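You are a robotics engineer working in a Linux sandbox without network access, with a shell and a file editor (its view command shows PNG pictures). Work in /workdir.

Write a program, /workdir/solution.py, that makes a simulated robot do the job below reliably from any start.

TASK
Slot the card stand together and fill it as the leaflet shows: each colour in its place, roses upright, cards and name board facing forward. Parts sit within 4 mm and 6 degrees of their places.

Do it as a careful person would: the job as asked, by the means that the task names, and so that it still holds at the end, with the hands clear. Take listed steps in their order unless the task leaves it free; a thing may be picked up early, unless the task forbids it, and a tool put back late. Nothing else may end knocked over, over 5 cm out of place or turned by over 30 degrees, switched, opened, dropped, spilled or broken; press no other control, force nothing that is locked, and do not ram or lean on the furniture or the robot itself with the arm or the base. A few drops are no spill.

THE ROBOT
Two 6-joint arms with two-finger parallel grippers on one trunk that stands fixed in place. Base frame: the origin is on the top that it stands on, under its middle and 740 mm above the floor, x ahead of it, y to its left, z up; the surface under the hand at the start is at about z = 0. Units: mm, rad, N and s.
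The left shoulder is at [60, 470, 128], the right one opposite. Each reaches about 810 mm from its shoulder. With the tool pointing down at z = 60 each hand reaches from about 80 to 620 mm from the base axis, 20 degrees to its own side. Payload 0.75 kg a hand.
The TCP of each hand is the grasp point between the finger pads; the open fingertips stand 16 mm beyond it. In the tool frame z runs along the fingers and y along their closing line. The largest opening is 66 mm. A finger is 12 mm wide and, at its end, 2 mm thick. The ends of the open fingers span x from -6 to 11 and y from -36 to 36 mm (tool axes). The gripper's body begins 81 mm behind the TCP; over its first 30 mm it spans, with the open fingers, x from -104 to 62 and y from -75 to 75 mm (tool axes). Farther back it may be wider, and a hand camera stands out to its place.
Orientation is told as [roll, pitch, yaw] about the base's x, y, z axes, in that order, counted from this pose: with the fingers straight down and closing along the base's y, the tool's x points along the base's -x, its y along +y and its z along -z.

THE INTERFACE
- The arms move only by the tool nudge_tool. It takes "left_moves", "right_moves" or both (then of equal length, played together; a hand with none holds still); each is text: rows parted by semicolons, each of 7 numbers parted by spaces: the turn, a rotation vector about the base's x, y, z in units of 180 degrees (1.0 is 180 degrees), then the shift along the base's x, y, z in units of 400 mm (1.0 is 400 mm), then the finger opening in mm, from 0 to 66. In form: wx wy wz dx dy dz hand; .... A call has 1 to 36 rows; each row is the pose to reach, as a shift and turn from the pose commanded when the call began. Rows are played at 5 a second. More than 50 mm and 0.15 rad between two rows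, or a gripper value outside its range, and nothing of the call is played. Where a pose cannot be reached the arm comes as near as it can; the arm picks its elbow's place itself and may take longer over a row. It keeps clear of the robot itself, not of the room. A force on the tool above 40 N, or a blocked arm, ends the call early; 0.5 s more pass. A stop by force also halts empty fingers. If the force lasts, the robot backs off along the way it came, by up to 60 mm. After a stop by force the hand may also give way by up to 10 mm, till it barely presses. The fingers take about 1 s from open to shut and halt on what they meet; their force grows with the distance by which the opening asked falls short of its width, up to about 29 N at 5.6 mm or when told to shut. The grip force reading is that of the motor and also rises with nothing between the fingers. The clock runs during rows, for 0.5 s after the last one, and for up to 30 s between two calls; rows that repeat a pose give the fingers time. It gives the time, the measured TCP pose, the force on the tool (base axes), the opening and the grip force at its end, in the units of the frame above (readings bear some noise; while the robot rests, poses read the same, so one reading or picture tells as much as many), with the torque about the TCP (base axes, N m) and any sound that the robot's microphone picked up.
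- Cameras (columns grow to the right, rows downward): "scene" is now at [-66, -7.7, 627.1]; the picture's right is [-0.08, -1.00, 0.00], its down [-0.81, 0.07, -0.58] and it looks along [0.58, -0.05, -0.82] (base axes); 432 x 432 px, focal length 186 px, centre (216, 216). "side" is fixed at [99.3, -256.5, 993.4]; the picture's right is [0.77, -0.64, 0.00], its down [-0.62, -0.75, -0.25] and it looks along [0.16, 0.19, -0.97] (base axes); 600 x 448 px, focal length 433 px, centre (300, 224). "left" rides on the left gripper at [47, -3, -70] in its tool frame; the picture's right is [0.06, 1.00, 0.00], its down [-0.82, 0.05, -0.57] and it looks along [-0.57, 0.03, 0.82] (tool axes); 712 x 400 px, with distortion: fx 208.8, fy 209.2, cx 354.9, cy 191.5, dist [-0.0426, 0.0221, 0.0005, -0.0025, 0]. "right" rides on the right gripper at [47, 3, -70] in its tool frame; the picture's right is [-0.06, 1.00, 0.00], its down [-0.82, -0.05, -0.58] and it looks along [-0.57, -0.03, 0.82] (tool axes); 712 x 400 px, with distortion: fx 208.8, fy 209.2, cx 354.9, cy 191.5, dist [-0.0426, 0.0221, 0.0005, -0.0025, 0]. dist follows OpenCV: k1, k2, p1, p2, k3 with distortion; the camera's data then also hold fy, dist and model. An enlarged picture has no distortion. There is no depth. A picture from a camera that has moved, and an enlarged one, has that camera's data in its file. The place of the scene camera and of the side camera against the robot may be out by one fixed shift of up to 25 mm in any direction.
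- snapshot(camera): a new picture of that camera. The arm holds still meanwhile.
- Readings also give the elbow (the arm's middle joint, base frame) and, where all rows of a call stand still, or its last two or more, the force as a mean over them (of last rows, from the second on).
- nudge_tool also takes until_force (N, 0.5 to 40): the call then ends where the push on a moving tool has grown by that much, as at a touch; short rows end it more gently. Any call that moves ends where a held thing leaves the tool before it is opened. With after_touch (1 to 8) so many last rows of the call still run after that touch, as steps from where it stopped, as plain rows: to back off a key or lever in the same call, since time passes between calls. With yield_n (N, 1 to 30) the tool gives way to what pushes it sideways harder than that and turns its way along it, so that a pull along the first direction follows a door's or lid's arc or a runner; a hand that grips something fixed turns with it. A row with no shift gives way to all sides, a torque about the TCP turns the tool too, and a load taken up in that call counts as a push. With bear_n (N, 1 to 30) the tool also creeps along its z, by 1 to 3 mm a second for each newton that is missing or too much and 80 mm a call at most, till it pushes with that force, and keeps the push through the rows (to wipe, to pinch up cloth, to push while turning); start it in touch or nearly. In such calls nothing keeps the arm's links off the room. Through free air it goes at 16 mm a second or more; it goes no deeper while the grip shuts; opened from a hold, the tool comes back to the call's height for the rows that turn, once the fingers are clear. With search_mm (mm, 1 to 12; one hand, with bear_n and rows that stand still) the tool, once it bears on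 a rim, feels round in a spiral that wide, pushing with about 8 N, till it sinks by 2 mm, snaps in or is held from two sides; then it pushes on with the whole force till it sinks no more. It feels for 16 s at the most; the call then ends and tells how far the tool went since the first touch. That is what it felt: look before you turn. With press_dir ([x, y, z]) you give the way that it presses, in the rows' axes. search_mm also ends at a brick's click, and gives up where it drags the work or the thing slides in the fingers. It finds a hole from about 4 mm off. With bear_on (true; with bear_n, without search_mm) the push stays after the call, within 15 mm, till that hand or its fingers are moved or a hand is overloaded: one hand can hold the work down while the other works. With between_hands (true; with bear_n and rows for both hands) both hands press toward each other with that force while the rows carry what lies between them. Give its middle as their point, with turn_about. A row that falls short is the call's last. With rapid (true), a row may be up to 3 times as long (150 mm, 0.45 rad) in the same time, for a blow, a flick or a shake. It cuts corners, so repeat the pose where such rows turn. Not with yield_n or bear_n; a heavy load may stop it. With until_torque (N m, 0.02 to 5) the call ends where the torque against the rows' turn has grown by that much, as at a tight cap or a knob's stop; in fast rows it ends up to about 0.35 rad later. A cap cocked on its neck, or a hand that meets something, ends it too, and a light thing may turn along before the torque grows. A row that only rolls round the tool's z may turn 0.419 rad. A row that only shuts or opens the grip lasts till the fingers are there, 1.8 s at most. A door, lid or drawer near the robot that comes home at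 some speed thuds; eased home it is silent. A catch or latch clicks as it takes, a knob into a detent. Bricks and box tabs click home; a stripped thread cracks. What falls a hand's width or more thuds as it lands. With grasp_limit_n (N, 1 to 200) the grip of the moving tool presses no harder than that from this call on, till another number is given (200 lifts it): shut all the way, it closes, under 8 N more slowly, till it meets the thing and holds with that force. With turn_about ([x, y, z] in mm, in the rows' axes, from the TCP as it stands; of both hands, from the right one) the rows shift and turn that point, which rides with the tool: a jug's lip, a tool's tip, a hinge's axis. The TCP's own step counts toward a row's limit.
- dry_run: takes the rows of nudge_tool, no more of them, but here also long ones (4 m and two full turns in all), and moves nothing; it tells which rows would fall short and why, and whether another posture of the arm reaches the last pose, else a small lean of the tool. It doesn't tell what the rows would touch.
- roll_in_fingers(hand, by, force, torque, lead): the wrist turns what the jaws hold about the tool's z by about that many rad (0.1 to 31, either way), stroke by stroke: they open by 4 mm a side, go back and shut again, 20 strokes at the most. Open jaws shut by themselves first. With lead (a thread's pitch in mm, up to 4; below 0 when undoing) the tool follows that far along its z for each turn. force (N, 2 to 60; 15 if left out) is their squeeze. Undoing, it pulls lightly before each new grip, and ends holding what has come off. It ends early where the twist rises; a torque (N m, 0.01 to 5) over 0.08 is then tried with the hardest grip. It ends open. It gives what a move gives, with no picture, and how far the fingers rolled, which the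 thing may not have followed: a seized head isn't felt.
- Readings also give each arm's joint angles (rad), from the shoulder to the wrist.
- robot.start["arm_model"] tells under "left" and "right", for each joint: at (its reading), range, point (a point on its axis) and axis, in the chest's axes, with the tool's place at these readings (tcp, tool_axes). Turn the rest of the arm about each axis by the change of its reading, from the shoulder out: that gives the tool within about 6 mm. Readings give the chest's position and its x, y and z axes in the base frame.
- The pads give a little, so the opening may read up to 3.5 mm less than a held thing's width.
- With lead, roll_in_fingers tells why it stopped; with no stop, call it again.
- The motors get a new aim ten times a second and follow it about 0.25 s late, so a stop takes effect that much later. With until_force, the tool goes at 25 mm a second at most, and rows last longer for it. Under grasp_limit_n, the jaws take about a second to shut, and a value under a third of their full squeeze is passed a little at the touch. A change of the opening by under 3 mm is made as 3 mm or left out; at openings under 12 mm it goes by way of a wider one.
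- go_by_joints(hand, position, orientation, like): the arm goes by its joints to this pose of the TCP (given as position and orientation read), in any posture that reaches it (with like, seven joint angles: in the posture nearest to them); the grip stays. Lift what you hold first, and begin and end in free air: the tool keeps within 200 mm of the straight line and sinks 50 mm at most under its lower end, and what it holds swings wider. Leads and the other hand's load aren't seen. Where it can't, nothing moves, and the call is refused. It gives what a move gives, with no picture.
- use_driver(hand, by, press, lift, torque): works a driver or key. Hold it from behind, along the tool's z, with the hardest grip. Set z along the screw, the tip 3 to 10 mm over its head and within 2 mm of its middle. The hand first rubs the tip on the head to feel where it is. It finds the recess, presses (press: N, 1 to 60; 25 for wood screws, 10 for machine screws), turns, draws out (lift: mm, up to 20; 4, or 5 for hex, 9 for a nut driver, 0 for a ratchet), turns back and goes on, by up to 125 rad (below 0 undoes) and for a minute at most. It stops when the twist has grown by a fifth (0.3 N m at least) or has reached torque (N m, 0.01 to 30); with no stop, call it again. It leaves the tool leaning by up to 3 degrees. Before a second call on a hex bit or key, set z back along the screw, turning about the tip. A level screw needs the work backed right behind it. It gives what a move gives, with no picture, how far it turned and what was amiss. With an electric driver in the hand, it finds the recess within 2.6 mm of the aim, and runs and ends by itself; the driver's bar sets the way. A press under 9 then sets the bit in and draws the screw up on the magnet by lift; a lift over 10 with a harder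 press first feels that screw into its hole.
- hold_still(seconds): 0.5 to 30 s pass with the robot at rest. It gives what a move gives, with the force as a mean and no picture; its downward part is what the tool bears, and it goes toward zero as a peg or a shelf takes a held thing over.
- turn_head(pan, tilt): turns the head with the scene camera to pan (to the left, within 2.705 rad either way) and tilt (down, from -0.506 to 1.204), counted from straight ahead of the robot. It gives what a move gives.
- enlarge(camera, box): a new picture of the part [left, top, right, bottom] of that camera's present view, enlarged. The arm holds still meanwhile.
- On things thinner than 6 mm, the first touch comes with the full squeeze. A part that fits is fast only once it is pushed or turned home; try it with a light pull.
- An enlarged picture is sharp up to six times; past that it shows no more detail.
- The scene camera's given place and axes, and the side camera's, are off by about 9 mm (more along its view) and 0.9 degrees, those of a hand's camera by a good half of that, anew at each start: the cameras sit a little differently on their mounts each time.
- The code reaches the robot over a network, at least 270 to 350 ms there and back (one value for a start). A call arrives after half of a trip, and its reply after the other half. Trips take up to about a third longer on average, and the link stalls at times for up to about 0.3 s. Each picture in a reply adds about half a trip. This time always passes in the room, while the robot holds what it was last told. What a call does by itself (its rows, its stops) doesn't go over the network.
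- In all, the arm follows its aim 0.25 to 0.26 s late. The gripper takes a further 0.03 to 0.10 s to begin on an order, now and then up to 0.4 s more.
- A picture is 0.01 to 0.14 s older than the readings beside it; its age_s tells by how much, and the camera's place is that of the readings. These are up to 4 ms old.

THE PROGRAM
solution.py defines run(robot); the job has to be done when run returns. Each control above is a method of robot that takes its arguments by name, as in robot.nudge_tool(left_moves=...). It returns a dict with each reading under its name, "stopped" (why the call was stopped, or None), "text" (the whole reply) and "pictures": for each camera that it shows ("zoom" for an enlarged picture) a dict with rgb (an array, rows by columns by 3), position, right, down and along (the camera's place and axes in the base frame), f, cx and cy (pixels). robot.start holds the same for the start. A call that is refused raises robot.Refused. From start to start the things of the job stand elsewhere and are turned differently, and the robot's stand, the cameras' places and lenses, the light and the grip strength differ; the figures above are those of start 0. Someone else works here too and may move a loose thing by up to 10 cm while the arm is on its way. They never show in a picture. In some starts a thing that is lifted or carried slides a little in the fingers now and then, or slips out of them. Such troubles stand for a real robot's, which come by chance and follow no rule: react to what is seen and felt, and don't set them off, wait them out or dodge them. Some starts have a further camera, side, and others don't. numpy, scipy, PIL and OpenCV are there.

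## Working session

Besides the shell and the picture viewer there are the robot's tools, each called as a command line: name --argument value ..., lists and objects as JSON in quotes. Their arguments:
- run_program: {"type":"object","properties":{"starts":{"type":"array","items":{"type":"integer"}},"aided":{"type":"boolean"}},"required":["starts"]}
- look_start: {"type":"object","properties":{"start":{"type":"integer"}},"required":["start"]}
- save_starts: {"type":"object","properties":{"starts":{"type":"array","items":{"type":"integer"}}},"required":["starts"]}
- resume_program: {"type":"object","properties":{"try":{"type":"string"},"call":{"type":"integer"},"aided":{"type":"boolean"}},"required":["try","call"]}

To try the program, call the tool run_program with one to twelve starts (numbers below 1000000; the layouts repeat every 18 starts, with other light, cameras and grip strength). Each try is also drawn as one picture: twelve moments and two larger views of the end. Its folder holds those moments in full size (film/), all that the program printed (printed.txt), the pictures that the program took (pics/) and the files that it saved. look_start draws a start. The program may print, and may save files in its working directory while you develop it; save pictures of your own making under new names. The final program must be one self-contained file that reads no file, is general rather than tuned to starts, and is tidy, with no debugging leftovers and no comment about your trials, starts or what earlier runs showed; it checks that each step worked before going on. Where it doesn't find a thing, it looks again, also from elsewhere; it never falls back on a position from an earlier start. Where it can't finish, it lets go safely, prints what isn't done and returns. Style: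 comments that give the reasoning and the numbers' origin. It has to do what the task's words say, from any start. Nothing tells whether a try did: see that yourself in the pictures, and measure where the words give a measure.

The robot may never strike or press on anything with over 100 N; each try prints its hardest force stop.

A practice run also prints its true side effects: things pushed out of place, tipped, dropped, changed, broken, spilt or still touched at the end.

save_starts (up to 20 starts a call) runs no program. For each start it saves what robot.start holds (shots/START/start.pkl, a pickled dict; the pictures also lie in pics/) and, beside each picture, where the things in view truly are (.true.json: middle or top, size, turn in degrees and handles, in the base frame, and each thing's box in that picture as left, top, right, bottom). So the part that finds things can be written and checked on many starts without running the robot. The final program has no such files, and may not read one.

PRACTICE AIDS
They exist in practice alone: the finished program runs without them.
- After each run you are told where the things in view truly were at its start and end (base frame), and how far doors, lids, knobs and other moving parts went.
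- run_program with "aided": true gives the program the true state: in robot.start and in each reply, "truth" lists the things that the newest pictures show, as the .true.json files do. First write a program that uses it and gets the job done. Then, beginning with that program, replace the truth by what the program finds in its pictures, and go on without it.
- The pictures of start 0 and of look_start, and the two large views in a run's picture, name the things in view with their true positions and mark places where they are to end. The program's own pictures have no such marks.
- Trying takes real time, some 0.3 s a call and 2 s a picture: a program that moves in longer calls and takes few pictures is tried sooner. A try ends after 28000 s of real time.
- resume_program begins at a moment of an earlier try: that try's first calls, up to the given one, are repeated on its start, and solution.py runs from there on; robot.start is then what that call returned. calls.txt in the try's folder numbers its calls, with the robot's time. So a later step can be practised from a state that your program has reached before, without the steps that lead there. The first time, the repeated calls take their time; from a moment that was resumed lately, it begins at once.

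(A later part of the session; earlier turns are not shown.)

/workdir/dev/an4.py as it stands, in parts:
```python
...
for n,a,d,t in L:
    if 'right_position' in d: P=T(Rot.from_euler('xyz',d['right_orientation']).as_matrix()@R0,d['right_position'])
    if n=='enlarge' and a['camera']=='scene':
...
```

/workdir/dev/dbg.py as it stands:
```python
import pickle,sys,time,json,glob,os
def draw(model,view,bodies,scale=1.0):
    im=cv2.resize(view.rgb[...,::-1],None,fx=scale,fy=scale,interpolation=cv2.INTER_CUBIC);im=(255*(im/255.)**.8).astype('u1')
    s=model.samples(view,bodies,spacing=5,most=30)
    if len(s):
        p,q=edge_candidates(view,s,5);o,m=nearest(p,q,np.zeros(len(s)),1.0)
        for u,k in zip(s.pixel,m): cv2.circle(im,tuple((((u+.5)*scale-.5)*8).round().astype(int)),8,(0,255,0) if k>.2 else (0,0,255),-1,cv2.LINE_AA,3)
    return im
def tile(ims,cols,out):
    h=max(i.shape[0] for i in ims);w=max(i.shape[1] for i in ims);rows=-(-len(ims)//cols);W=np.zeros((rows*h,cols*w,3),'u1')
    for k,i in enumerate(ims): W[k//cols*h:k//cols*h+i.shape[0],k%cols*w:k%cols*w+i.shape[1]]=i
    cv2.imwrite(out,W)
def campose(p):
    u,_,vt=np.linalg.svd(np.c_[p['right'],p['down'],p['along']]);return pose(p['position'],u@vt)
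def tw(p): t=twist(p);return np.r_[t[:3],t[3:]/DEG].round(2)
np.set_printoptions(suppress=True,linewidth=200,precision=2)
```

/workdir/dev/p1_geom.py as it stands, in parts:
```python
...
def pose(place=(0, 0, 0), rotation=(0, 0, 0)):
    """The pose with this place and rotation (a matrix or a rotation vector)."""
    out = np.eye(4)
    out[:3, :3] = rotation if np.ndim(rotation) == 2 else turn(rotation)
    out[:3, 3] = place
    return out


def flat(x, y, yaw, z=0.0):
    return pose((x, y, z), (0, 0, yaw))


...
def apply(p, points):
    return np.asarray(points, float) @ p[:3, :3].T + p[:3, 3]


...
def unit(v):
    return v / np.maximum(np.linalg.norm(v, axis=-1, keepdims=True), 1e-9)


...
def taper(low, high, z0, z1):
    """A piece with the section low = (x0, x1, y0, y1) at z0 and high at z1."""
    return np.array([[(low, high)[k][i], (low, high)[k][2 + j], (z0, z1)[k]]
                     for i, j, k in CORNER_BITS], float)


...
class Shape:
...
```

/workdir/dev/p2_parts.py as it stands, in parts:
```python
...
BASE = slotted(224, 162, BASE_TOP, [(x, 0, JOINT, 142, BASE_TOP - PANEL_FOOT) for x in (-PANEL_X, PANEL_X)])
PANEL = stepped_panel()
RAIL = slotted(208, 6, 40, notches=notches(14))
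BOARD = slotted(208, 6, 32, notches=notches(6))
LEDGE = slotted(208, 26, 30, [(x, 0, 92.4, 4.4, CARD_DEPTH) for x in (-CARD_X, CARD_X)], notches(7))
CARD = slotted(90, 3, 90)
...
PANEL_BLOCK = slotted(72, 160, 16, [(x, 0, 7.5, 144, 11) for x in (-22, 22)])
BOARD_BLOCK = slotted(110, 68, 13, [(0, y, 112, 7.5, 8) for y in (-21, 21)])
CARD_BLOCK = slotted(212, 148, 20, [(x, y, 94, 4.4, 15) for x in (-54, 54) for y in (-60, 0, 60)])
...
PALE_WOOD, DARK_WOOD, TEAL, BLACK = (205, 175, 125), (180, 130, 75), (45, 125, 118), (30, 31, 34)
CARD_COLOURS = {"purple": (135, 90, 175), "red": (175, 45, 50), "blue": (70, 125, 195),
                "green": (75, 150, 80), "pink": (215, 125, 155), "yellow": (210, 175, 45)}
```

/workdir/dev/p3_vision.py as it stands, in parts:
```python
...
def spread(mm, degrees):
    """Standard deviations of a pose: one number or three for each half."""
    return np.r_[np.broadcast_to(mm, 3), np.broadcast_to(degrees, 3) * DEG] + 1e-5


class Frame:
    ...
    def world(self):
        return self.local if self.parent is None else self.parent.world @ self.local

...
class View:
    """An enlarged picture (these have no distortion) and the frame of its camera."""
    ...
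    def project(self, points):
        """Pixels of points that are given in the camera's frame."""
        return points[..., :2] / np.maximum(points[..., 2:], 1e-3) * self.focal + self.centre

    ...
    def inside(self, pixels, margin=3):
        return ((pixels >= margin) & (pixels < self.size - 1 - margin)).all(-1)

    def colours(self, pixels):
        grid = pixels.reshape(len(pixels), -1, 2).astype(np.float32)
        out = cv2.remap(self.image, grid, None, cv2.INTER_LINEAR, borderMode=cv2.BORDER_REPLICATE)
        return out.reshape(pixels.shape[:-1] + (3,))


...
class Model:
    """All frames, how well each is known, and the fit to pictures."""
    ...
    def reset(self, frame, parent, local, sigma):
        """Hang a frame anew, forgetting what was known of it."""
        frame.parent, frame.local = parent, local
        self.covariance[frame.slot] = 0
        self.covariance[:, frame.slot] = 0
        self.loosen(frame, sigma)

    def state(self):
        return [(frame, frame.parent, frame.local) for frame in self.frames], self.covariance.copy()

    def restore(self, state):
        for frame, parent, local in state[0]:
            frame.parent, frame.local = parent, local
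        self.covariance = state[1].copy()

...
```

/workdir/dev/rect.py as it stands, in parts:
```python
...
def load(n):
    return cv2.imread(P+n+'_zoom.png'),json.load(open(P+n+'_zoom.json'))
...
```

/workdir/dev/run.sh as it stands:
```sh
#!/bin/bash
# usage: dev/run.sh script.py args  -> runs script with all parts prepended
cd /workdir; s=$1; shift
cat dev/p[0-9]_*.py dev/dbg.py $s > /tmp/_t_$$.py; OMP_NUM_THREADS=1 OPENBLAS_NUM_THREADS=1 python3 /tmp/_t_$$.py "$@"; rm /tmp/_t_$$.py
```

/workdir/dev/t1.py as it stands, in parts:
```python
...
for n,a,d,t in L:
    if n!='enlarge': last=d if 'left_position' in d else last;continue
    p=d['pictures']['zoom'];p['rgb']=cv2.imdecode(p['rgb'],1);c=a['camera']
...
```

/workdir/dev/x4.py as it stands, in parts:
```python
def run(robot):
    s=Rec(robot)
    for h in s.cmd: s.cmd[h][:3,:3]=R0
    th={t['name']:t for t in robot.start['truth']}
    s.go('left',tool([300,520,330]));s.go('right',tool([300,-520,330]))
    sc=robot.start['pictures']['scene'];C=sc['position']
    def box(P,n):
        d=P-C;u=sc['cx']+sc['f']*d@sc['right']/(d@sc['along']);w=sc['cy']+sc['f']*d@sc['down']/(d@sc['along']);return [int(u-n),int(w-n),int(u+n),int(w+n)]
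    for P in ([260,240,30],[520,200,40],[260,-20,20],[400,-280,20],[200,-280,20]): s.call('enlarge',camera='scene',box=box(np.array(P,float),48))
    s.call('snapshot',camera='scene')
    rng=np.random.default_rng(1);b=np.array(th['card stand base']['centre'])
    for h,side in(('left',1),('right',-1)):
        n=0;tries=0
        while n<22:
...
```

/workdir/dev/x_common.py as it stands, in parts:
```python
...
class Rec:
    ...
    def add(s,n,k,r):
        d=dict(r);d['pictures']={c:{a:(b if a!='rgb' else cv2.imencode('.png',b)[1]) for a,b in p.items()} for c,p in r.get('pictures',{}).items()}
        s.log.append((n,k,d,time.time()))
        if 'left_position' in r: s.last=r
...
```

View /workdir/pics/a.png

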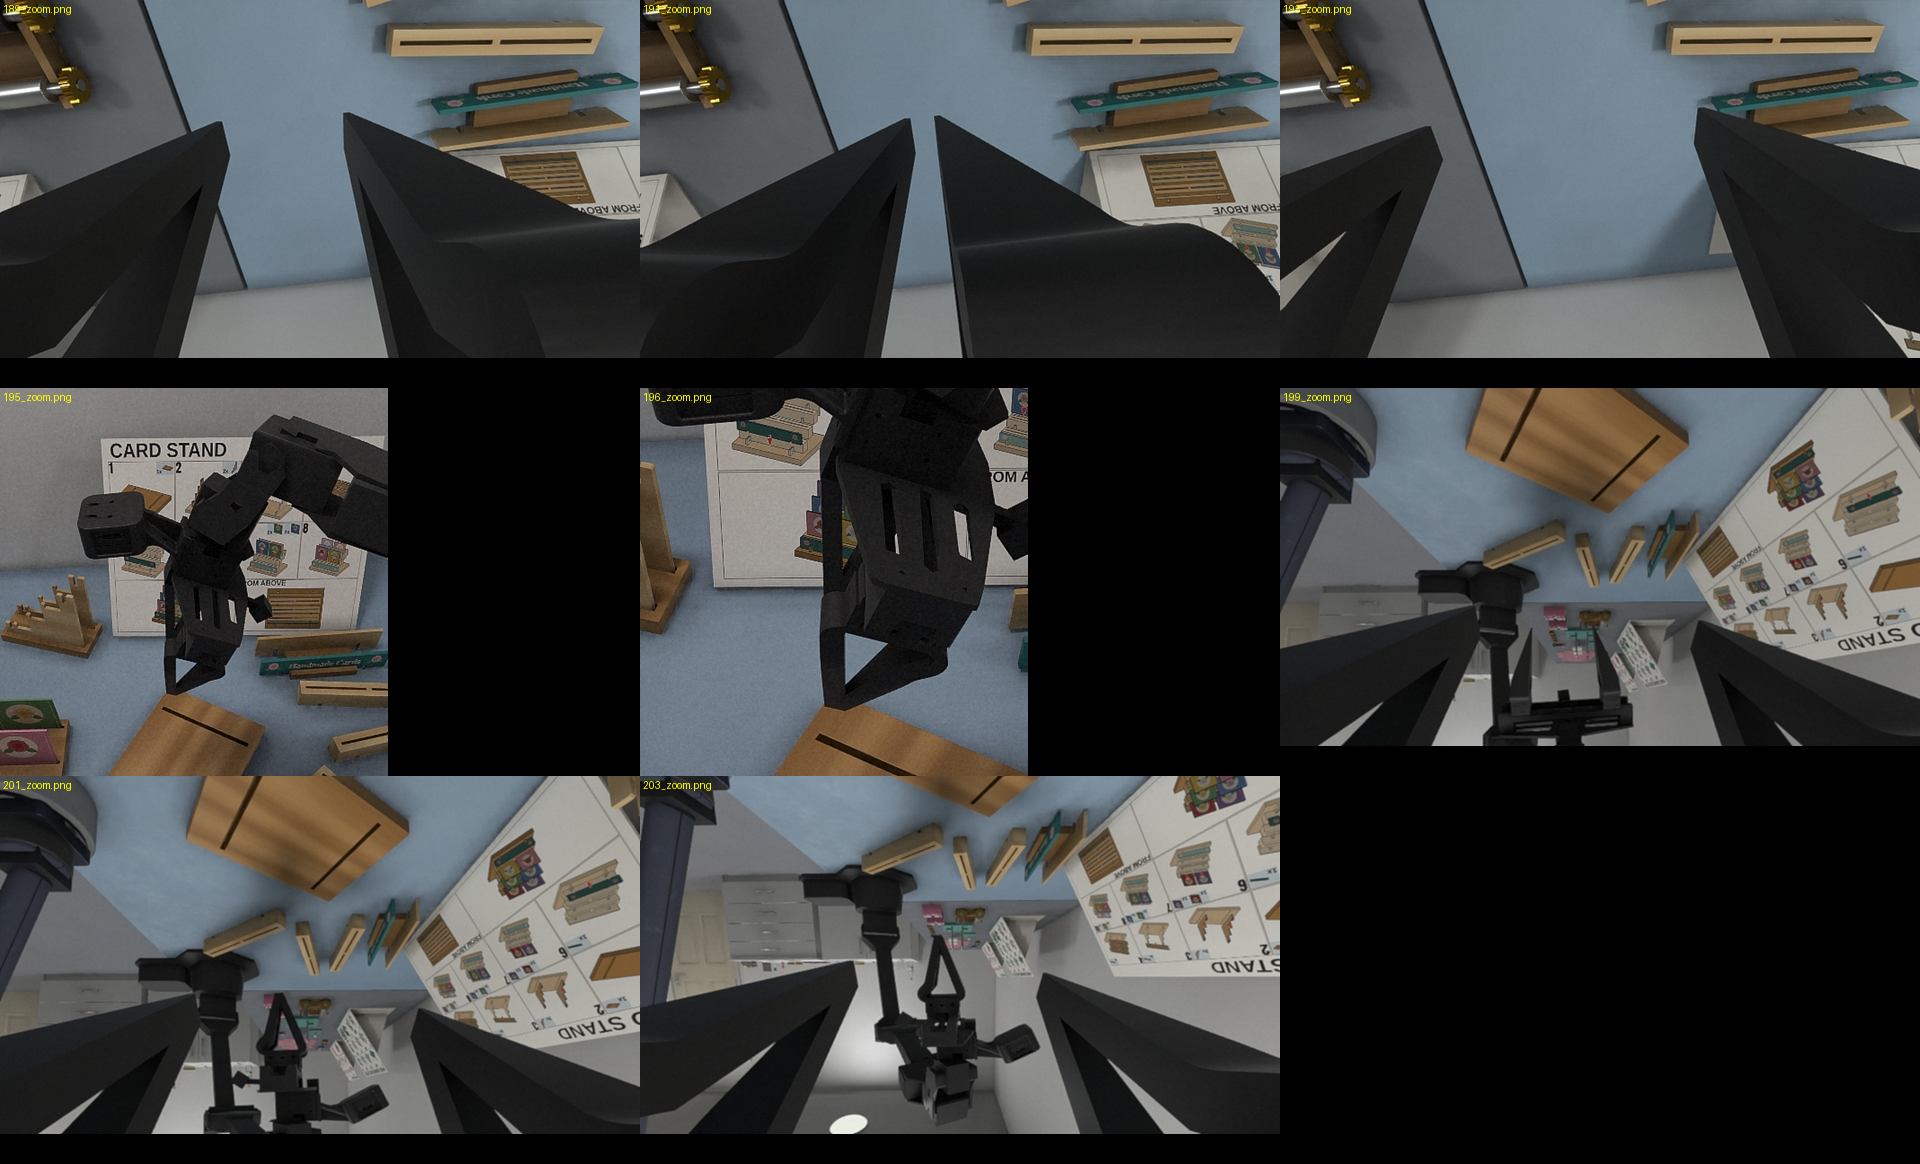

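```bash
cd /workdir && cat > dev/t2.py <<'E'
L=pickle.load(open('runs/008_start0/log.pkl','rb'))
R0=np.diag([-1.,1,-1])
last=None;out=[]
for n,a,d,t in L:
    if 'left_position' in d: last=d
    if n=='enlarge': out.append((a,d['pictures']['zoom'],last))
a,p,last=out[-1]
Tr=pose(last['right_position'],Rotation.from_euler('xyz',last['right_orientation']).as_matrix()@R0)
im=cv2.imdecode(p['rgb'],1)[...,::-1]
C=campose(p)
# rectify on plane y=-8 of the right tool (approx), 4 px per mm
xs=np.arange(-130,150,.3);zs=np.arange(60,-240,-.3)
X,Z=np.meshgrid(xs,zs);P=apply(inv(C)@Tr,np.c_[X.ravel(),np.full(X.size,15.),Z.ravel()])
u=(P[:,0]/P[:,2]*p['f']+p['cx']-.5).reshape(X.shape).astype('f4');v=(P[:,1]/P[:,2]*p['f']+p['cy']-.5).reshape(X.shape).astype('f4')
o=cv2.remap(im,u,v,cv2.INTER_CUBIC);o=(255*(o/255.)**.6).astype('u1')
for x in range(-120,150,20): cv2.line(o,(int((x+130)/.3),0),(int((x+130)/.3),2000),(0,255,255),1);cv2.putText(o,str(x),(int((x+130)/.3),12),0,.4,(0,0,255))
for z in range(40,-240,-20): cv2.line(o,(0,int((60-z)/.3)),(2000,int((60-z)/.3)),(0,255,255),1);cv2.putText(o,str(z),(0,int((60-z)/.3)),0,.4,(0,0,255))
cv2.imwrite('pics/a.png',o);print(apply(inv(Tr),C[:3,3]))
E
dev/run.sh dev/t2.py
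```

```text
[-50.9  318.66 -49.76]
```

View /workdir/pics/a.png

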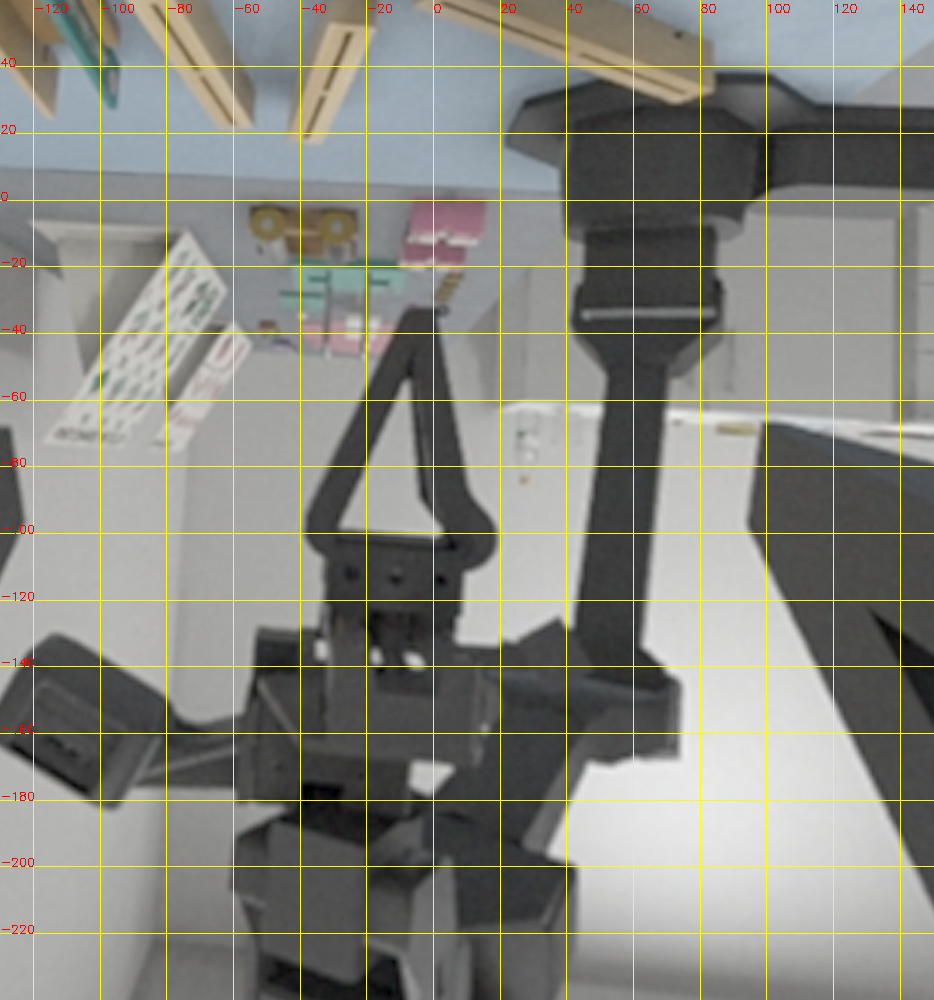

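```bash
cd /workdir && python3 - <<'E'
import cv2,numpy as np
ims=[]
for f in ['008_start0/pics/193','008_start0/pics/189','008_start0/pics/191','008_start3/pics/193']:
    im=cv2.imread('runs/%s_zoom.png'%f);im=(255*np.clip(im/255.*2.2,0,1)**.6).astype('u1');ims.append(cv2.resize(im,None,fx=1.3,fy=1.3,interpolation=cv2.INTER_CUBIC))
cv2.imwrite('pics/a.png',np.vstack([np.hstack(ims[:2]),np.hstack(ims[2:])]))
E
cat runs/008_start0/pics/193_zoom.json; cat runs/008_start0/pics/000_right.json;  cat runs/008_start3/pics/000_right.json
```

```text
{"position": [253.9, -517.0, 403.6], "right": [0.0549, 0.9985, 0.0036], "down": [0.8241, -0.0474, 0.5645], "along": [0.5638, -0.028, -0.8254], "f": 405.6, "cx": 351.2, "cy": 202.0, "age_s": 0.046}{"position": [276.9, -136.5, 284.5], "right": [0.0547, 0.9984, -0.0134], "down": [0.824, -0.0376, 0.5653], "along": [0.5639, -0.042, -0.8248], "f": 208.8, "cx": 354.9, "cy": 191.5, "fy": 209.2, "dist": [-0.0426, 0.0221, 0.0005, -0.0025, 0], "model": "radial", "age_s": 0.033}{"position": [268.4, -157.0, 285.2], "right": [0.0547, 0.9985, -0.0105], "down": [0.823, -0.0391, 0.5666], "along": [0.5653, -0.0396, -0.8239], "f": 208.8, "cx": 354.9, "cy": 191.5, "fy": 209.2, "dist": [-0.0426, 0.0221, 0.0005, -0.0025, 0], "model": "radial", "age_s": 0.024}[ WARN:0@0.091] global loadsave.cpp:275 findDecoder imread_('runs/008_start3/pics/193_zoom.png'): can't open/read file: check file path/integrity
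Traceback (most recent call last):
  File "<stdin>", line 4, in <module>
TypeError: unsupported operand type(s) for /: 'NoneType' and 'float'
```

View /workdir/pics/a.png

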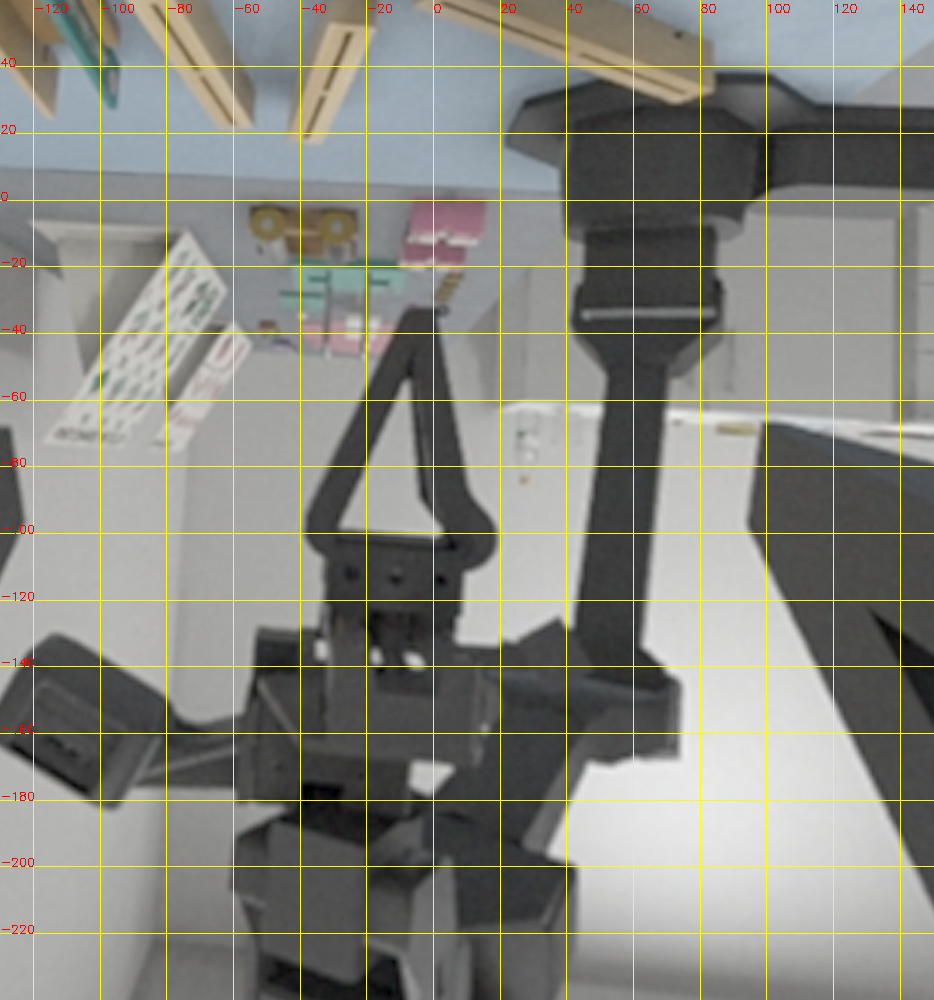

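```bash
cd /workdir && python3 - <<'E'
import cv2,numpy as np
ims=[]
for f in ['008_start0/pics/193','008_start0/pics/189','008_start0/pics/191']:
    im=cv2.imread('runs/%s_zoom.png'%f);im=(255*np.clip(im/255.*2.2,0,1)**.6).astype('u1');ims.append(cv2.resize(im,None,fx=1.3,fy=1.3,interpolation=cv2.INTER_CUBIC))
im=cv2.imread('runs/008_start0/pics/176_zoom.png');im=cv2.imread('runs/008_start0/pics/000_right.png');im=(255*np.clip(im/255.*2.2,0,1)**.6).astype('u1');ims.append(cv2.resize(im,ims[0].shape[1::-1],interpolation=cv2.INTER_CUBIC))
cv2.imwrite('pics/a.png',np.vstack([np.hstack(ims[:2]),np.hstack(ims[2:])]))
E
```

```text
(no output)
```

View /workdir/pics/a.png

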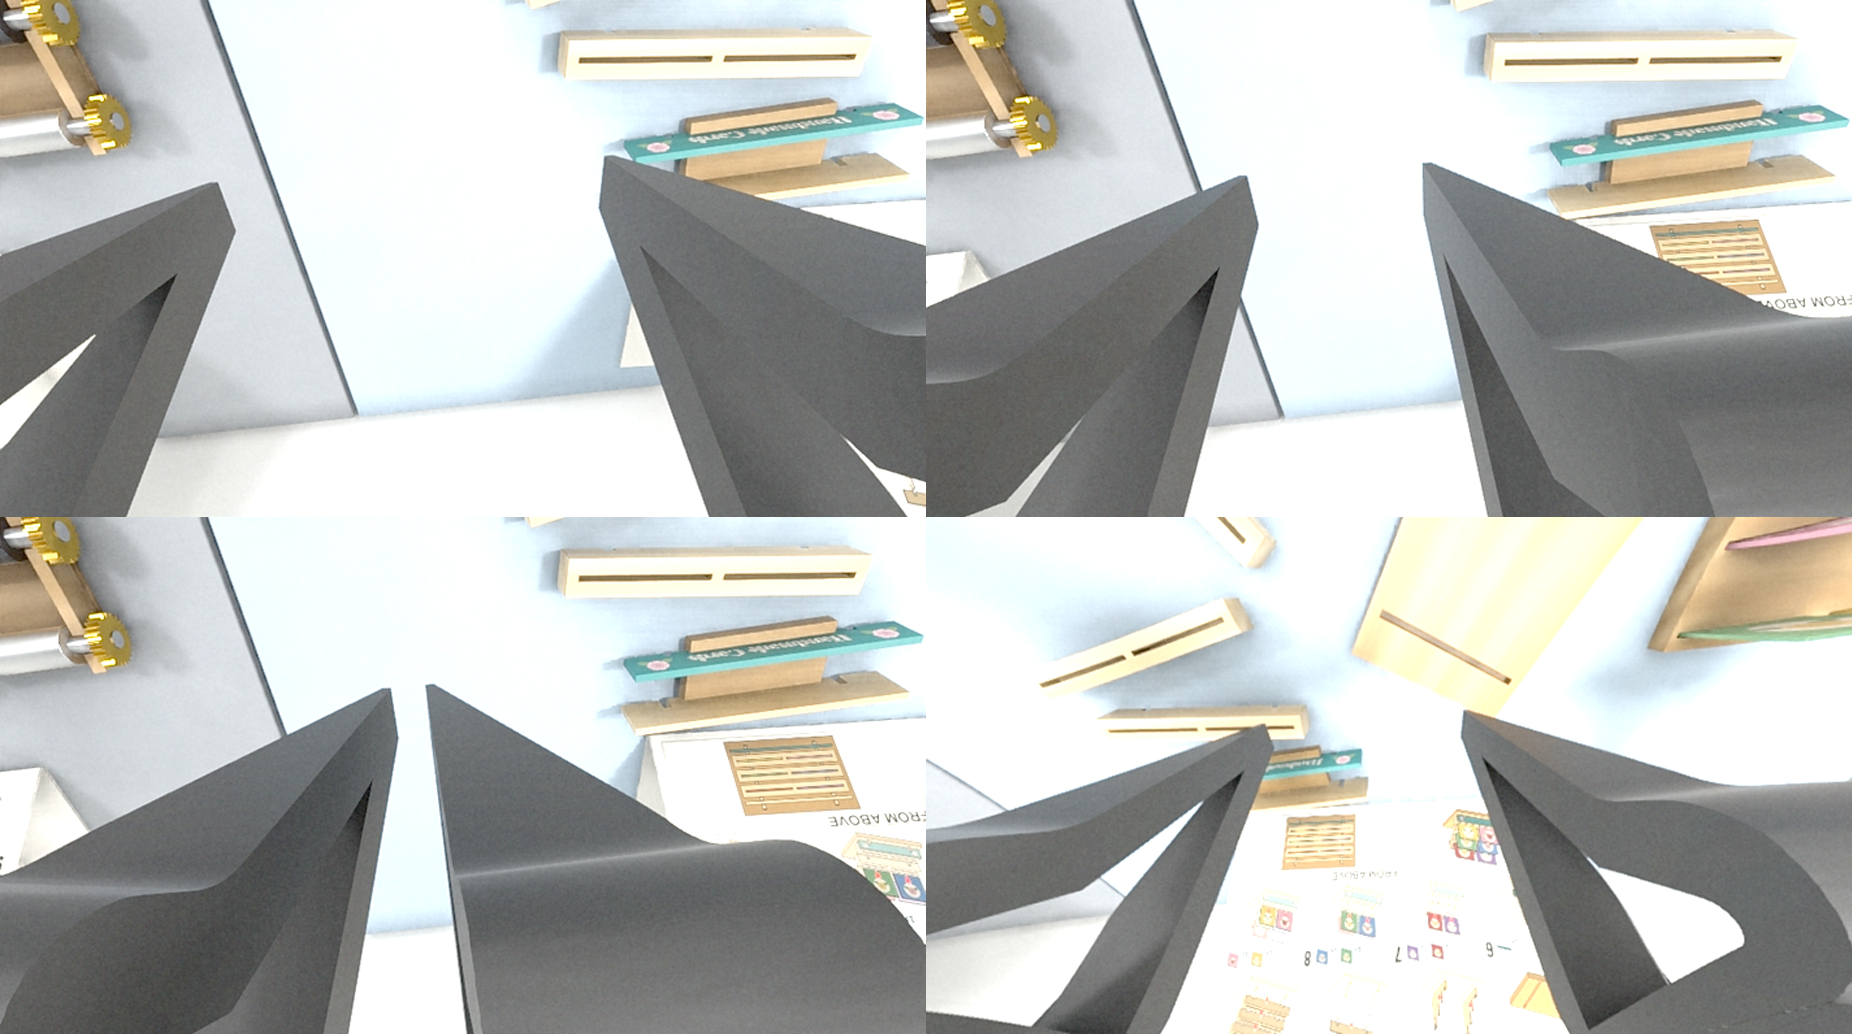

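```bash
cd /workdir && cat > dev/t3.py <<'E'
from scipy.optimize import least_squares
R0=np.diag([-1.,1,-1])
def toolpose(d,h): return pose(d[h+'_position'],Rotation.from_euler('xyz',d[h+'_orientation']).as_matrix()@R0)
data=[]
for run in(0,3,9):
    L=pickle.load(open('runs/008_start%d/log.pkl'%run,'rb'));last=None
    for n,a,d,t in L:
        if 'left_position' in d: last=d
        if n=='enlarge' and a['box']==[178,90,534,290]:
            p=d['pictures']['zoom'];p['rgb']=cv2.imdecode(p['rgb'],1);h=a['camera']
            data.append(((run,h),View(p,None),inv(toolpose(last,h))@campose(p),last[h+'_width']))
keys=sorted({d[0] for d in data});print([(d[0],d[3]) for d in data]);print(tw(data[0][2]),tw(data[3][2]))
def edges(s,w,sg):
    xa,xb,y0,t,sa,so,sb,si=s
    A=np.array([xa,w/2+y0,16]);B=np.array([xb,w/2+y0,16]);C=A+[0,t,0]
    E=np.array([[A,B],[C,C+35*np.array([sa,so,-1])],[B,B+45*np.array([-sb,si,-1])],[A,C]]);E[...,1]*=sg;return E
# tip corner by threshold gives the first guess
def cam(x,k,nom): return nom@pose(x[8+6*k:11+6*k],x[11+6*k:14+6*k]*DEG)
x=np.r_[6,-6,0,1.3,.26,.42,.3,.1,np.zeros(6*len(keys))];x0=x.copy()
def measure(x,reach):
    M=[]
    for key,v,nom,w in data:
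        C=inv(cam(x,keys.index(key),nom))
        for sg in(1,-1):
            if w<10 and (sg>0)==(key[1]=='right'): pass
            E=edges(x[:8],w,sg);P=v.project(apply(C,E));mid=v.project(apply(C,E[:3].mean((0,1))))
            for i,(a,b) in enumerate(P):
                if w<10 and i in(0,2): continue
                if i==3 and reach>4: continue
                for f in (np.linspace(.15,.85,8) if i<3 else [.5]):
                    q=a+f*(b-a);nn=unit((b-a)[::-1]*[1,-1]);nn*=np.sign(nn@(q-mid))
                    if not v.inside(q,reach+2): continue
                    st=np.arange(-reach,reach+.1,.25);pr=v.colours((q+st[:,None]*nn)[None])[0].max(1)
                    k=np.flatnonzero(pr>75)
                    if not len(k) or k[0]<8 or k[0]>len(st)-9: continue
                    k=k[0];lo,hi=pr[k-8],pr[k+8];j=k-8+np.argmax(pr[k-8:k+9]>(lo+hi)/2)
                    M.append((key,v,nom,w,sg,i,q+nn*(st[j-1]+.25*((lo+hi)/2-pr[j-1])/(pr[j]-pr[j-1]+1e-6))))
    return M
def res(x,M):
    r=[];cache={}
    for key,v,nom,w,sg,i,q in M:
        if (id(v),sg) not in cache: cache[id(v),sg]=v.project(apply(inv(cam(x,keys.index(key),nom)),edges(x[:8],w,sg)))
        a,b=cache[id(v),sg][i];r.append(unit((b-a)[::-1]*[1,-1])@(q-a))
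    return np.r_[r,(x-x0)[:8]/[.05,1,1,1,.2,.2,.2,.2],x[8:]/np.tile([4,4,4,.5,.5,.5],len(keys))*.5]
for reach in(40,25,10,4,4):
    M=measure(x,reach);o=least_squares(res,x,args=(M,),loss='soft_l1',f_scale=.5,max_nfev=12);x=o.x;print(len(M),np.median(abs(o.fun)),np.round(x[:8],3))
for k,key in enumerate(keys):
    nom=[d[2] for d in data if d[0]==key][0];print(key,(cam(x,k,nom)[:3,3]-nom[:3,3]),x[11+6*k:14+6*k])
pickle.dump({key:cam(x,k,[d[2] for d in data if d[0]==key][0]) for k,key in enumerate(keys)},open('dev/he.pkl','wb'))
E
time dev/run.sh dev/t3.py
```

```text
[((0, 'left'), 30.0), ((0, 'left'), 6.0), ((0, 'left'), 65.6), ((0, 'right'), 30.0), ((0, 'right'), 6.0), ((0, 'right'), 66.0), ((3, 'left'), 30.1), ((3, 'left'), 5.9), ((3, 'left'), 65.7), ((3, 'right'), 30.1), ((3, 'right'), 5.9), ((3, 'right'), 66.0), ((9, 'left'), 30.0), ((9, 'left'), 5.9), ((9, 'left'), 65.9), ((9, 'right'), 30.0), ((9, 'right'), 5.9), ((9, 'right'), 65.6)]
[ 47.82  -3.32 -69.81 -28.02 -26.27  83.59] [ 47.17   3.04 -69.74 -26.87 -28.4   90.24]
625 2.605740281335041 [ 7.67 -5.65  1.32  1.69  0.16  0.5   0.19  0.06]
651 1.133654127148627 [ 7.35 -4.78  0.68  1.76  0.24  0.39  0.2   0.06]
649 0.24230420145668713 [ 6.12 -3.48 -0.03  2.84  0.23  0.42  0.34  0.1 ]
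648 0.2069111749084409 [ 6.   -3.96 -0.07  1.83  0.2   0.46  0.36  0.1 ]
663 0.20551142748667342 [ 6.   -4.04 -0.06  1.59  0.19  0.47  0.37  0.1 ]
(0, 'left') [-4.56  2.82  3.96] [-0.09  0.23 -0.31]
(0, 'right') [-2.44  8.5   3.75] [-0.72 -0.74  0.61]
(3, 'left') [-5.26  0.3  -2.63] [-0.32  0.28 -0.07]
(3, 'right') [-7.17  4.09  3.33] [-0.02 -0.06  0.6 ]
(9, 'left') [0.33 0.01 0.01] [0.21 0.16 0.08]
(9, 'right') [-7.32  1.88  2.47] [-0.06  0.2  -0.09]
real	0m13.873s
user	0m13.615s
sys	0m0.172s
```

```bash
cd /workdir && cat >> dev/p2_parts.py <<'E'

# A finger in tool axes, its inner face at y = 0: a wedge whose 10 x 1.6 mm end lies
# 16 mm beyond the TCP. Slopes are from the outlines in the hand cameras' pictures.
TIP_X, TIP_Z = 3.6, 16.0


def finger_section(up):
    return -1.4 - 0.37 * up, 8.6 + 0.19 * up, 0.1 * up, 1.6 + 0.47 * up


FINGER = Shape([taper(finger_section(48), finger_section(0), TIP_Z - 48, TIP_Z)])
FINGER_ROOT = Shape([taper((-28, 28, 6.5, 27), finger_section(48), -48, TIP_Z - 48),
                     box(-26, 28, 6.5, 27, -64, -48)], outline=False)
MIRROR = np.diag([1.0, -1, 1, 1])
E
cat > dev/t4.py <<'E'
R0=np.diag([-1.,1,-1])
def toolpose(d,h): return pose(d[h+'_position'],Rotation.from_euler('xyz',d[h+'_orientation']).as_matrix()@R0)
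def mirrored(s,outline): return Shape(s.pieces*[1,-1,1],outline=outline)
def scene_from_truth(m,truth):
    fl=spread([.6,.6,0],[0,0,.5]);B=[];th={}
    for t in truth: th.setdefault(t['name'],[]).append(t)
    F=lambda t,z=0:flat(t['centre'][0],t['centre'][1],t['yaw']*DEG,z)
    B.append(m.add(Frame('base',None,F(th['card stand base'][0]),BASE,DARK_WOOD),fl))
    ps=th['stepped side panel'];c=np.mean([p['centre'] for p in ps],0)
    pb=m.add(Frame('pb',None,flat(c[0],c[1],ps[0]['yaw']*DEG),PANEL_BLOCK,DARK_WOOD),fl);B.append(pb)
    for x in(-22,22): B.append(m.add(Frame('panel',pb,pose((x,0,5)),PANEL,PALE_WOOD),spread([.4,1,0],[0,.3,.3])))
    for t in th['card ledge']: B.append(m.add(Frame('ledge',None,F(t),LEDGE,PALE_WOOD),fl))
    c=np.mean([th['name board'][0]['centre'],th['back rail'][0]['centre']],0)
    bb=m.add(Frame('bb',None,flat(c[0],c[1],th['name board'][0]['yaw']*DEG),BOARD_BLOCK,DARK_WOOD),fl);B.append(bb)
    B.append(m.add(Frame('board',bb,pose((0,-21,5)),BOARD,TEAL),spread([1,.4,0],[.5,0,.3])))
    B.append(m.add(Frame('rail',bb,pose((0,21,5)),RAIL,PALE_WOOD),spread([1,.4,0],[.5,0,.3])))
    cb=m.add(Frame('cb',None,F(th['wide slotted block'][0]),CARD_BLOCK,DARK_WOOD),fl);B.append(cb)
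    for (x,y),c in zip([(x,y) for y in(-60,0,60) for x in(-54,54)],['purple','blue','red','pink','yellow','green']):
        B.append(m.add(Frame(c,cb,pose((x,y,5)),CARD,CARD_COLOURS[c]),spread([1,.5,0],[3,0,.3])))
    return B
if __name__=='__main__':
  HE=pickle.load(open('dev/he.pkl','rb'));OUT=[];ims=[]
  for run in(0,3,9):
    L=pickle.load(open('runs/008_start%d/log.pkl'%run,'rb'));m=Model();B=scene_from_truth(m,L[0][2]['truth'])
    sc=m.add(Frame('scene',None,campose(L[0][2]['pictures']['scene'])),spread(12,.8));H={}
    for h in('left','right'):
        rd=m.add(Frame('read',None,np.eye(4)));hand=m.add(Frame('hand',rd,np.eye(4)),spread(8,3.5))
        cam=m.add(Frame('cam',hand,pose((2.6,0,0))@HE[run,h]))
        for sg in(1,-1):
            for s in(FINGER,FINGER_ROOT): m.add(Frame('f',hand,pose((0,33*sg,0)),s if sg>0 else mirrored(s,False)))
        H[h]=rd,hand,cam
    for n,a,d,t in L:
        if 'left_position' in d: last=d
        if n!='enlarge': continue
        c=a['camera']
        if a['box']==[178,90,534,290]:
            if c=='right': break
            continue
        for h in H: H[h][0].local=toolpose(last,h)
        p=d['pictures']['zoom'];p['rgb']=cv2.imdecode(p['rgb'],1);t0=time.time()
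        if c=='scene': v=View(p,sc);q=m.fit([v],B);continue
        rd,hand,cam=H[c];v=View(p,cam);full=a['box'][0]==0;best=None;st=m.state()
        for k in range(4):
            m.restore(st);m.reset(hand,rd,hand.local if k%2==0 else np.eye(4),spread(8,3.5) if full or k else spread(3,1));q=m.fit([v],B)
            sco=sum(a*b for a,b in q.values())/sum(b for a,b in q.values())
            if best is None or sco>best[0]: best=sco,m.state()
            if sco>.75: break
        m.restore(best[1]);OUT.append((run,c,full,best[0],last[c+'_joint angles'],rd.local.copy(),hand.world.copy()))
        if run==0 and c=='left' and len(ims)<12: ims.append(draw(m,v,B))
        print(run,c[0],k,'%.2f'%best[0],np.array(last[c+'_joint angles'])[[0,1,3,4,5,6]],tw(hand.local))
    print('scene',tw(inv(campose(L[0][2]['pictures']['scene']))@sc.local))
  pickle.dump(OUT,open('dev/poses.pkl','wb'));tile(ims,3,'pics/a.png')
E
time dev/run.sh dev/t4.py > /tmp/t4.txt; head -72 /tmp/t4.txt; grep scene /tmp/t4.txt
```

```text
0 l 0 0.93 [ 0.38 -0.27  2.08  0.32  1.13 -1.02] [ 1.73  1.74  3.92 -4.35  3.67  5.38]
0 l 0 0.97 [ 1.05  0.56  0.73  0.11  1.78 -0.86] [-10.13   4.7    5.43  -5.55   3.66   1.38]
0 l 0 0.94 [0.57 0.15 1.56 0.01 1.48 0.13] [-5.5  -0.91  0.59 -6.27 -3.07  3.15]
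0 l 0 0.93 [ 1.33  0.18  1.5  -0.21  1.18  0.64] [-10.43 -12.19  -1.05  -2.95  -5.1    4.99]
0 l 0 0.95 [ 0.78  0.17  1.56 -0.02  1.31  0.11] [-7.77 -3.39  0.87 -5.73 -2.66  4.3 ]
0 l 0 0.93 [ 1.37  0.16  1.57 -0.29  1.12  0.78] [ -9.44 -14.7   -1.59  -1.8   -5.53   5.34]
0 l 0 0.90 [ 0.81 -0.55  2.11 -0.01  1.43  0.06] [-7.98  3.   -0.82 -5.95 -2.58  3.49]
0 l 0 0.94 [ 0.84  0.62  0.83  0.4   1.7  -1.49] [-2.67  7.7  12.07 -1.99  6.45  1.61]
0 l 0 0.91 [0.73 0.27 1.42 0.08 1.52 0.99] [-2.84 -5.83  2.75 -2.01 -6.66  2.7 ]
0 l 0 0.95 [ 1.53  0.63  0.78 -0.43  1.75  1.52] [  2.19 -14.95  -8.     2.39  -6.44   1.37]
0 l 0 0.92 [ 0.56  0.15  1.47  0.24  1.66 -2.02] [4.46 3.59 5.8  1.64 6.69 1.99]
0 l 0 0.93 [ 1.38  0.13  1.5  -0.25  1.23  0.73] [-10.6  -13.25  -1.    -2.61  -5.56   4.56]
0 l 0 0.95 [ 1.15 -0.19  1.85 -0.1   1.5   1.55] [ -2.49 -11.21  -0.58   2.18  -6.51   3.1 ]
0 l 0 0.97 [ 1.52  0.52  1.03 -0.45  1.57  1.48] [ -0.54 -17.68  -8.45   2.34  -6.7    2.46]
0 l 0 0.95 [ 0.74  0.16  1.4   0.    1.59 -0.46] [-7.37  2.38  0.55 -6.66  1.2   2.64]
0 l 0 0.98 [ 1.11  0.64  0.82  0.07  1.65 -0.88] [-10.91   4.78   4.16  -5.69   3.89   2.  ]
0 l 0 0.89 [ 1.05 -0.15  1.9  -0.24  1.28  1.11] [ -6.41 -11.11  -3.12  -0.43  -6.61   4.35]
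0 l 0 0.97 [ 1.08  0.47  1.1   0.11  1.44 -0.64] [-10.72   2.11   5.08  -6.1    2.19   3.32]
0 l 0 0.91 [ 0.78  0.46  1.1  -0.12  1.74 -0.78] [-7.77  3.93 -2.16 -6.51  3.12  1.49]
0 l 0 0.98 [ 1.12  0.56  0.79  0.04  1.73 -0.48] [-13.31   0.53   3.81  -6.31   1.06   1.56]
0 l 0 0.95 [ 1.2  -0.14  1.93 -0.33  1.39  1.65] [ -1.59 -14.62  -5.41   3.18  -6.26   3.76]
0 l 0 0.95 [ 1.16  0.65  0.78  0.01  1.68 -0.19] [-12.78  -2.77   2.41  -6.62  -0.71   1.9 ]
0 l 0 0.94 [ 1.19  0.58  0.95 -0.03  1.55  0.31] [-10.    -7.99   1.96  -5.45  -3.7    2.71]
0 l 0 0.95 [ 1.18  0.58  0.95 -0.03  1.55  0.31] [-10.01  -7.86   1.96  -5.43  -3.74   2.69]
0 l 0 0.95 [ 1.19  0.58  0.96 -0.03  1.55  0.31] [-9.63 -8.24  2.16 -5.4  -3.81  2.7 ]
0 l 0 0.96 [ 1.19  0.56  0.99 -0.03  1.53  0.31] [-9.76 -8.23  2.22 -5.42 -3.8   2.82]
0 l 0 0.96 [ 1.19  0.55  0.97 -0.03  1.55  0.31] [-10.32  -8.24   0.57  -5.35  -3.92   2.76]
0 l 0 0.96 [ 1.19  0.55  0.94 -0.03  1.57  0.31] [-9.8  -8.33  1.9  -5.34 -3.81  2.63]
0 l 0 0.96 [ 1.19  0.56  0.95 -0.03  1.55  0.31] [-9.85 -8.32  2.17 -5.38 -3.8   2.71]
0 l 0 0.96 [ 1.19  0.56  0.95 -0.03  1.55  0.31] [-9.72 -7.92  2.47 -5.43 -3.73  2.75]
0 l 0 0.96 [ 1.19  0.56  0.95 -0.03  1.55  0.31] [-10.08  -8.38   1.8   -5.37  -3.78   2.71]
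0 l 0 0.98 [ 1.19  0.56  1.02 -0.03  1.48  0.31] [-9.94 -8.35  2.46 -5.3  -3.73  3.16]
0 l 0 0.96 [ 1.19  0.56  0.95 -0.03  1.55  0.31] [-9.88 -8.16  1.48 -5.36 -3.83  2.64]
0 l 0 0.95 [ 1.15  0.59  0.89 -0.03  1.58  0.28] [-10.34  -8.24   1.57  -5.49  -3.65   2.51]
0 l 0 0.95 [ 1.14  0.53  1.02 -0.03  1.53  0.26] [-9.63 -7.48  2.48 -5.74 -3.46  2.83]
0 r 0 0.92 [ 1.02 -0.14  1.79  0.    1.51  0.67] [ 1.52  2.15  0.23 -2.13  0.7   3.55]
0 r 0 0.97 [ 0.8   0.7   0.63  0.36  1.96 -1.85] [-1.48 -1.1  -2.7   1.21 -1.39  2.79]
0 r 0 0.92 [ 0.33  0.1   1.61  0.29  1.53 -1.83] [-1.49 -0.49 -1.24  1.05 -1.5   3.53]
0 r 0 0.93 [ 1.23  0.46  1.1  -0.14  1.6   1.58] [ 1.22 -0.22 -0.84 -0.82  1.87  3.63]
0 r 0 0.92 [ 0.93 -0.21  1.81 -0.01  1.57 -1.04] [-2.24  2.34  0.04 -0.64 -1.86  3.53]
0 r 0 0.97 [1.12 0.41 0.98 0.   1.76 0.34] [-0.03  2.06 -1.2  -2.17  0.06  3.18]
0 r 0 0.94 [ 1.03 -0.32  2.05 -0.06  1.41  1.21] [ 3.74 -0.65  1.06 -1.61  1.55  3.79]
0 r 0 0.96 [ 1.    0.43  0.93  0.06  1.78 -1.28] [-1.36  0.16 -1.31 -0.   -1.89  3.06]
0 r 0 0.94 [ 0.69 -0.07  1.77  0.    1.47 -0.09] [ 0.35  2.02 -0.31 -2.01 -0.77  3.64]
0 r 0 0.96 [ 1.13  0.53  0.77 -0.09  1.87 -1.55] [-0.79  0.12 -1.34  0.57 -1.8   3.01]
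0 r 0 0.93 [ 0.7   0.05  1.63  0.03  1.44 -0.55] [-0.52  1.91 -0.58 -1.4  -1.41  3.73]
0 r 0 0.96 [ 1.08  0.5   0.87 -0.01  1.79 -1.68] [-0.85 -0.51 -1.14  0.73 -1.95  2.98]
0 r 0 0.93 [ 1.08  0.12  1.59 -0.21  1.54 -1.22] [-1.9   2.28  0.58 -0.29 -1.84  3.55]
0 r 0 0.95 [ 1.09  0.52  0.82 -0.04  1.81 -1.77] [-1.83 -0.79 -1.51  0.62 -2.    2.72]
0 r 0 0.95 [ 0.6  -0.19  1.8   0.02  1.52 -0.52] [-0.5   2.08 -0.18 -1.52 -1.46  3.71]
0 r 0 0.94 [ 1.22  0.5   0.99 -0.1   1.69  1.74] [ 1.68  0.09 -1.06 -0.67  2.09  3.41]
0 r 0 0.94 [ 1.12 -0.03  1.75 -0.18  1.37  1.21] [ 3.59 -1.09  0.74 -1.49  1.44  3.81]
0 r 0 0.92 [ 0.88  0.28  1.25  0.22  1.56 -1.24] [-2.31  0.11 -2.07  0.01 -1.97  3.59]
0 r 0 0.95 [ 1.02 -0.22  2.05 -0.35  1.17  1.19] [ 3.76 -0.63  0.41 -1.36  1.41  4.11]
0 r 0 0.94 [ 1.51  0.56  1.01 -0.48  1.73  1.83] [ 1.78 -1.12  0.88 -0.13  1.86  3.22]
0 r 0 0.92 [ 0.74  0.31  1.34 -0.07  1.71 -0.34] [-0.45  1.43 -0.08 -1.87 -1.16  3.19]
0 r 0 0.93 [ 1.    0.25  1.46  0.14  1.31 -0.75] [-2.06  1.37 -1.79 -0.81 -1.76  3.99]
0 r 0 0.99 [ 1.13  0.3   1.36 -0.02  1.4   0.26] [ 0.71  1.62 -1.13 -2.16 -0.27  3.84]
0 r 0 0.99 [ 1.13  0.3   1.36 -0.02  1.4   0.26] [ 0.46  1.57 -1.18 -2.26 -0.22  3.87]
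0 r 0 0.99 [ 1.13  0.3   1.36 -0.02  1.4   0.26] [ 0.44  1.72 -1.21 -2.15 -0.22  3.88]
0 r 0 0.99 [ 1.13  0.31  1.34 -0.02  1.4   0.26] [ 0.32  1.66 -1.32 -2.16 -0.18  3.84]
0 r 0 0.99 [ 1.13  0.31  1.35 -0.02  1.4   0.26] [ 0.43  1.52 -1.24 -2.22 -0.15  3.76]
0 r 0 0.99 [ 1.13  0.31  1.35 -0.02  1.41  0.26] [ 0.73  1.49 -1.33 -2.23 -0.21  3.8 ]
0 r 0 0.99 [ 1.13  0.31  1.35 -0.02  1.4   0.26] [ 0.57  1.51 -1.14 -2.27 -0.17  3.77]
0 r 0 0.97 [ 1.13  0.31  1.35 -0.02  1.4   0.26] [ 0.46  1.57 -1.27 -2.21 -0.19  3.87]
0 r 0 0.98 [ 1.13  0.31  1.35 -0.02  1.4   0.26] [ 0.41  1.4  -1.04 -2.26 -0.15  3.8 ]
0 r 0 0.98 [ 1.13  0.31  1.41 -0.02  1.33  0.26] [ 0.55  1.94 -1.   -2.05 -0.29  3.91]
0 r 0 0.97 [ 1.13  0.31  1.36 -0.02  1.4   0.26] [ 0.9   1.46 -1.89 -2.15 -0.07  3.74]
0 r 0 0.97 [ 1.09  0.33  1.31 -0.02  1.42  0.22] [ 0.43  1.73 -0.76 -2.17 -0.26  3.78]
0 r 0 0.97 [ 1.11  0.39  1.21 -0.02  1.45  0.24] [-0.1   1.47 -1.7  -2.24 -0.2   3.78]
scene [-6.72  0.84 18.41  0.16 -0.61 -0.09]
3 l 0 0.93 [ 0.37 -0.27  2.07  0.32  1.14 -1.02] [-0.71  0.74 -2.13  2.13 -1.35 -2.3 ]
scene [-6.72  0.84 18.41  0.16 -0.61 -0.09]
scene [ 9.89  4.12 10.09  0.44 -0.17 -0.27]
scene [ 7.05  4.22  9.74 -0.3   0.91 -0.08]
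real	0m38.486s
user	0m37.879s
sys	0m0.196s
```

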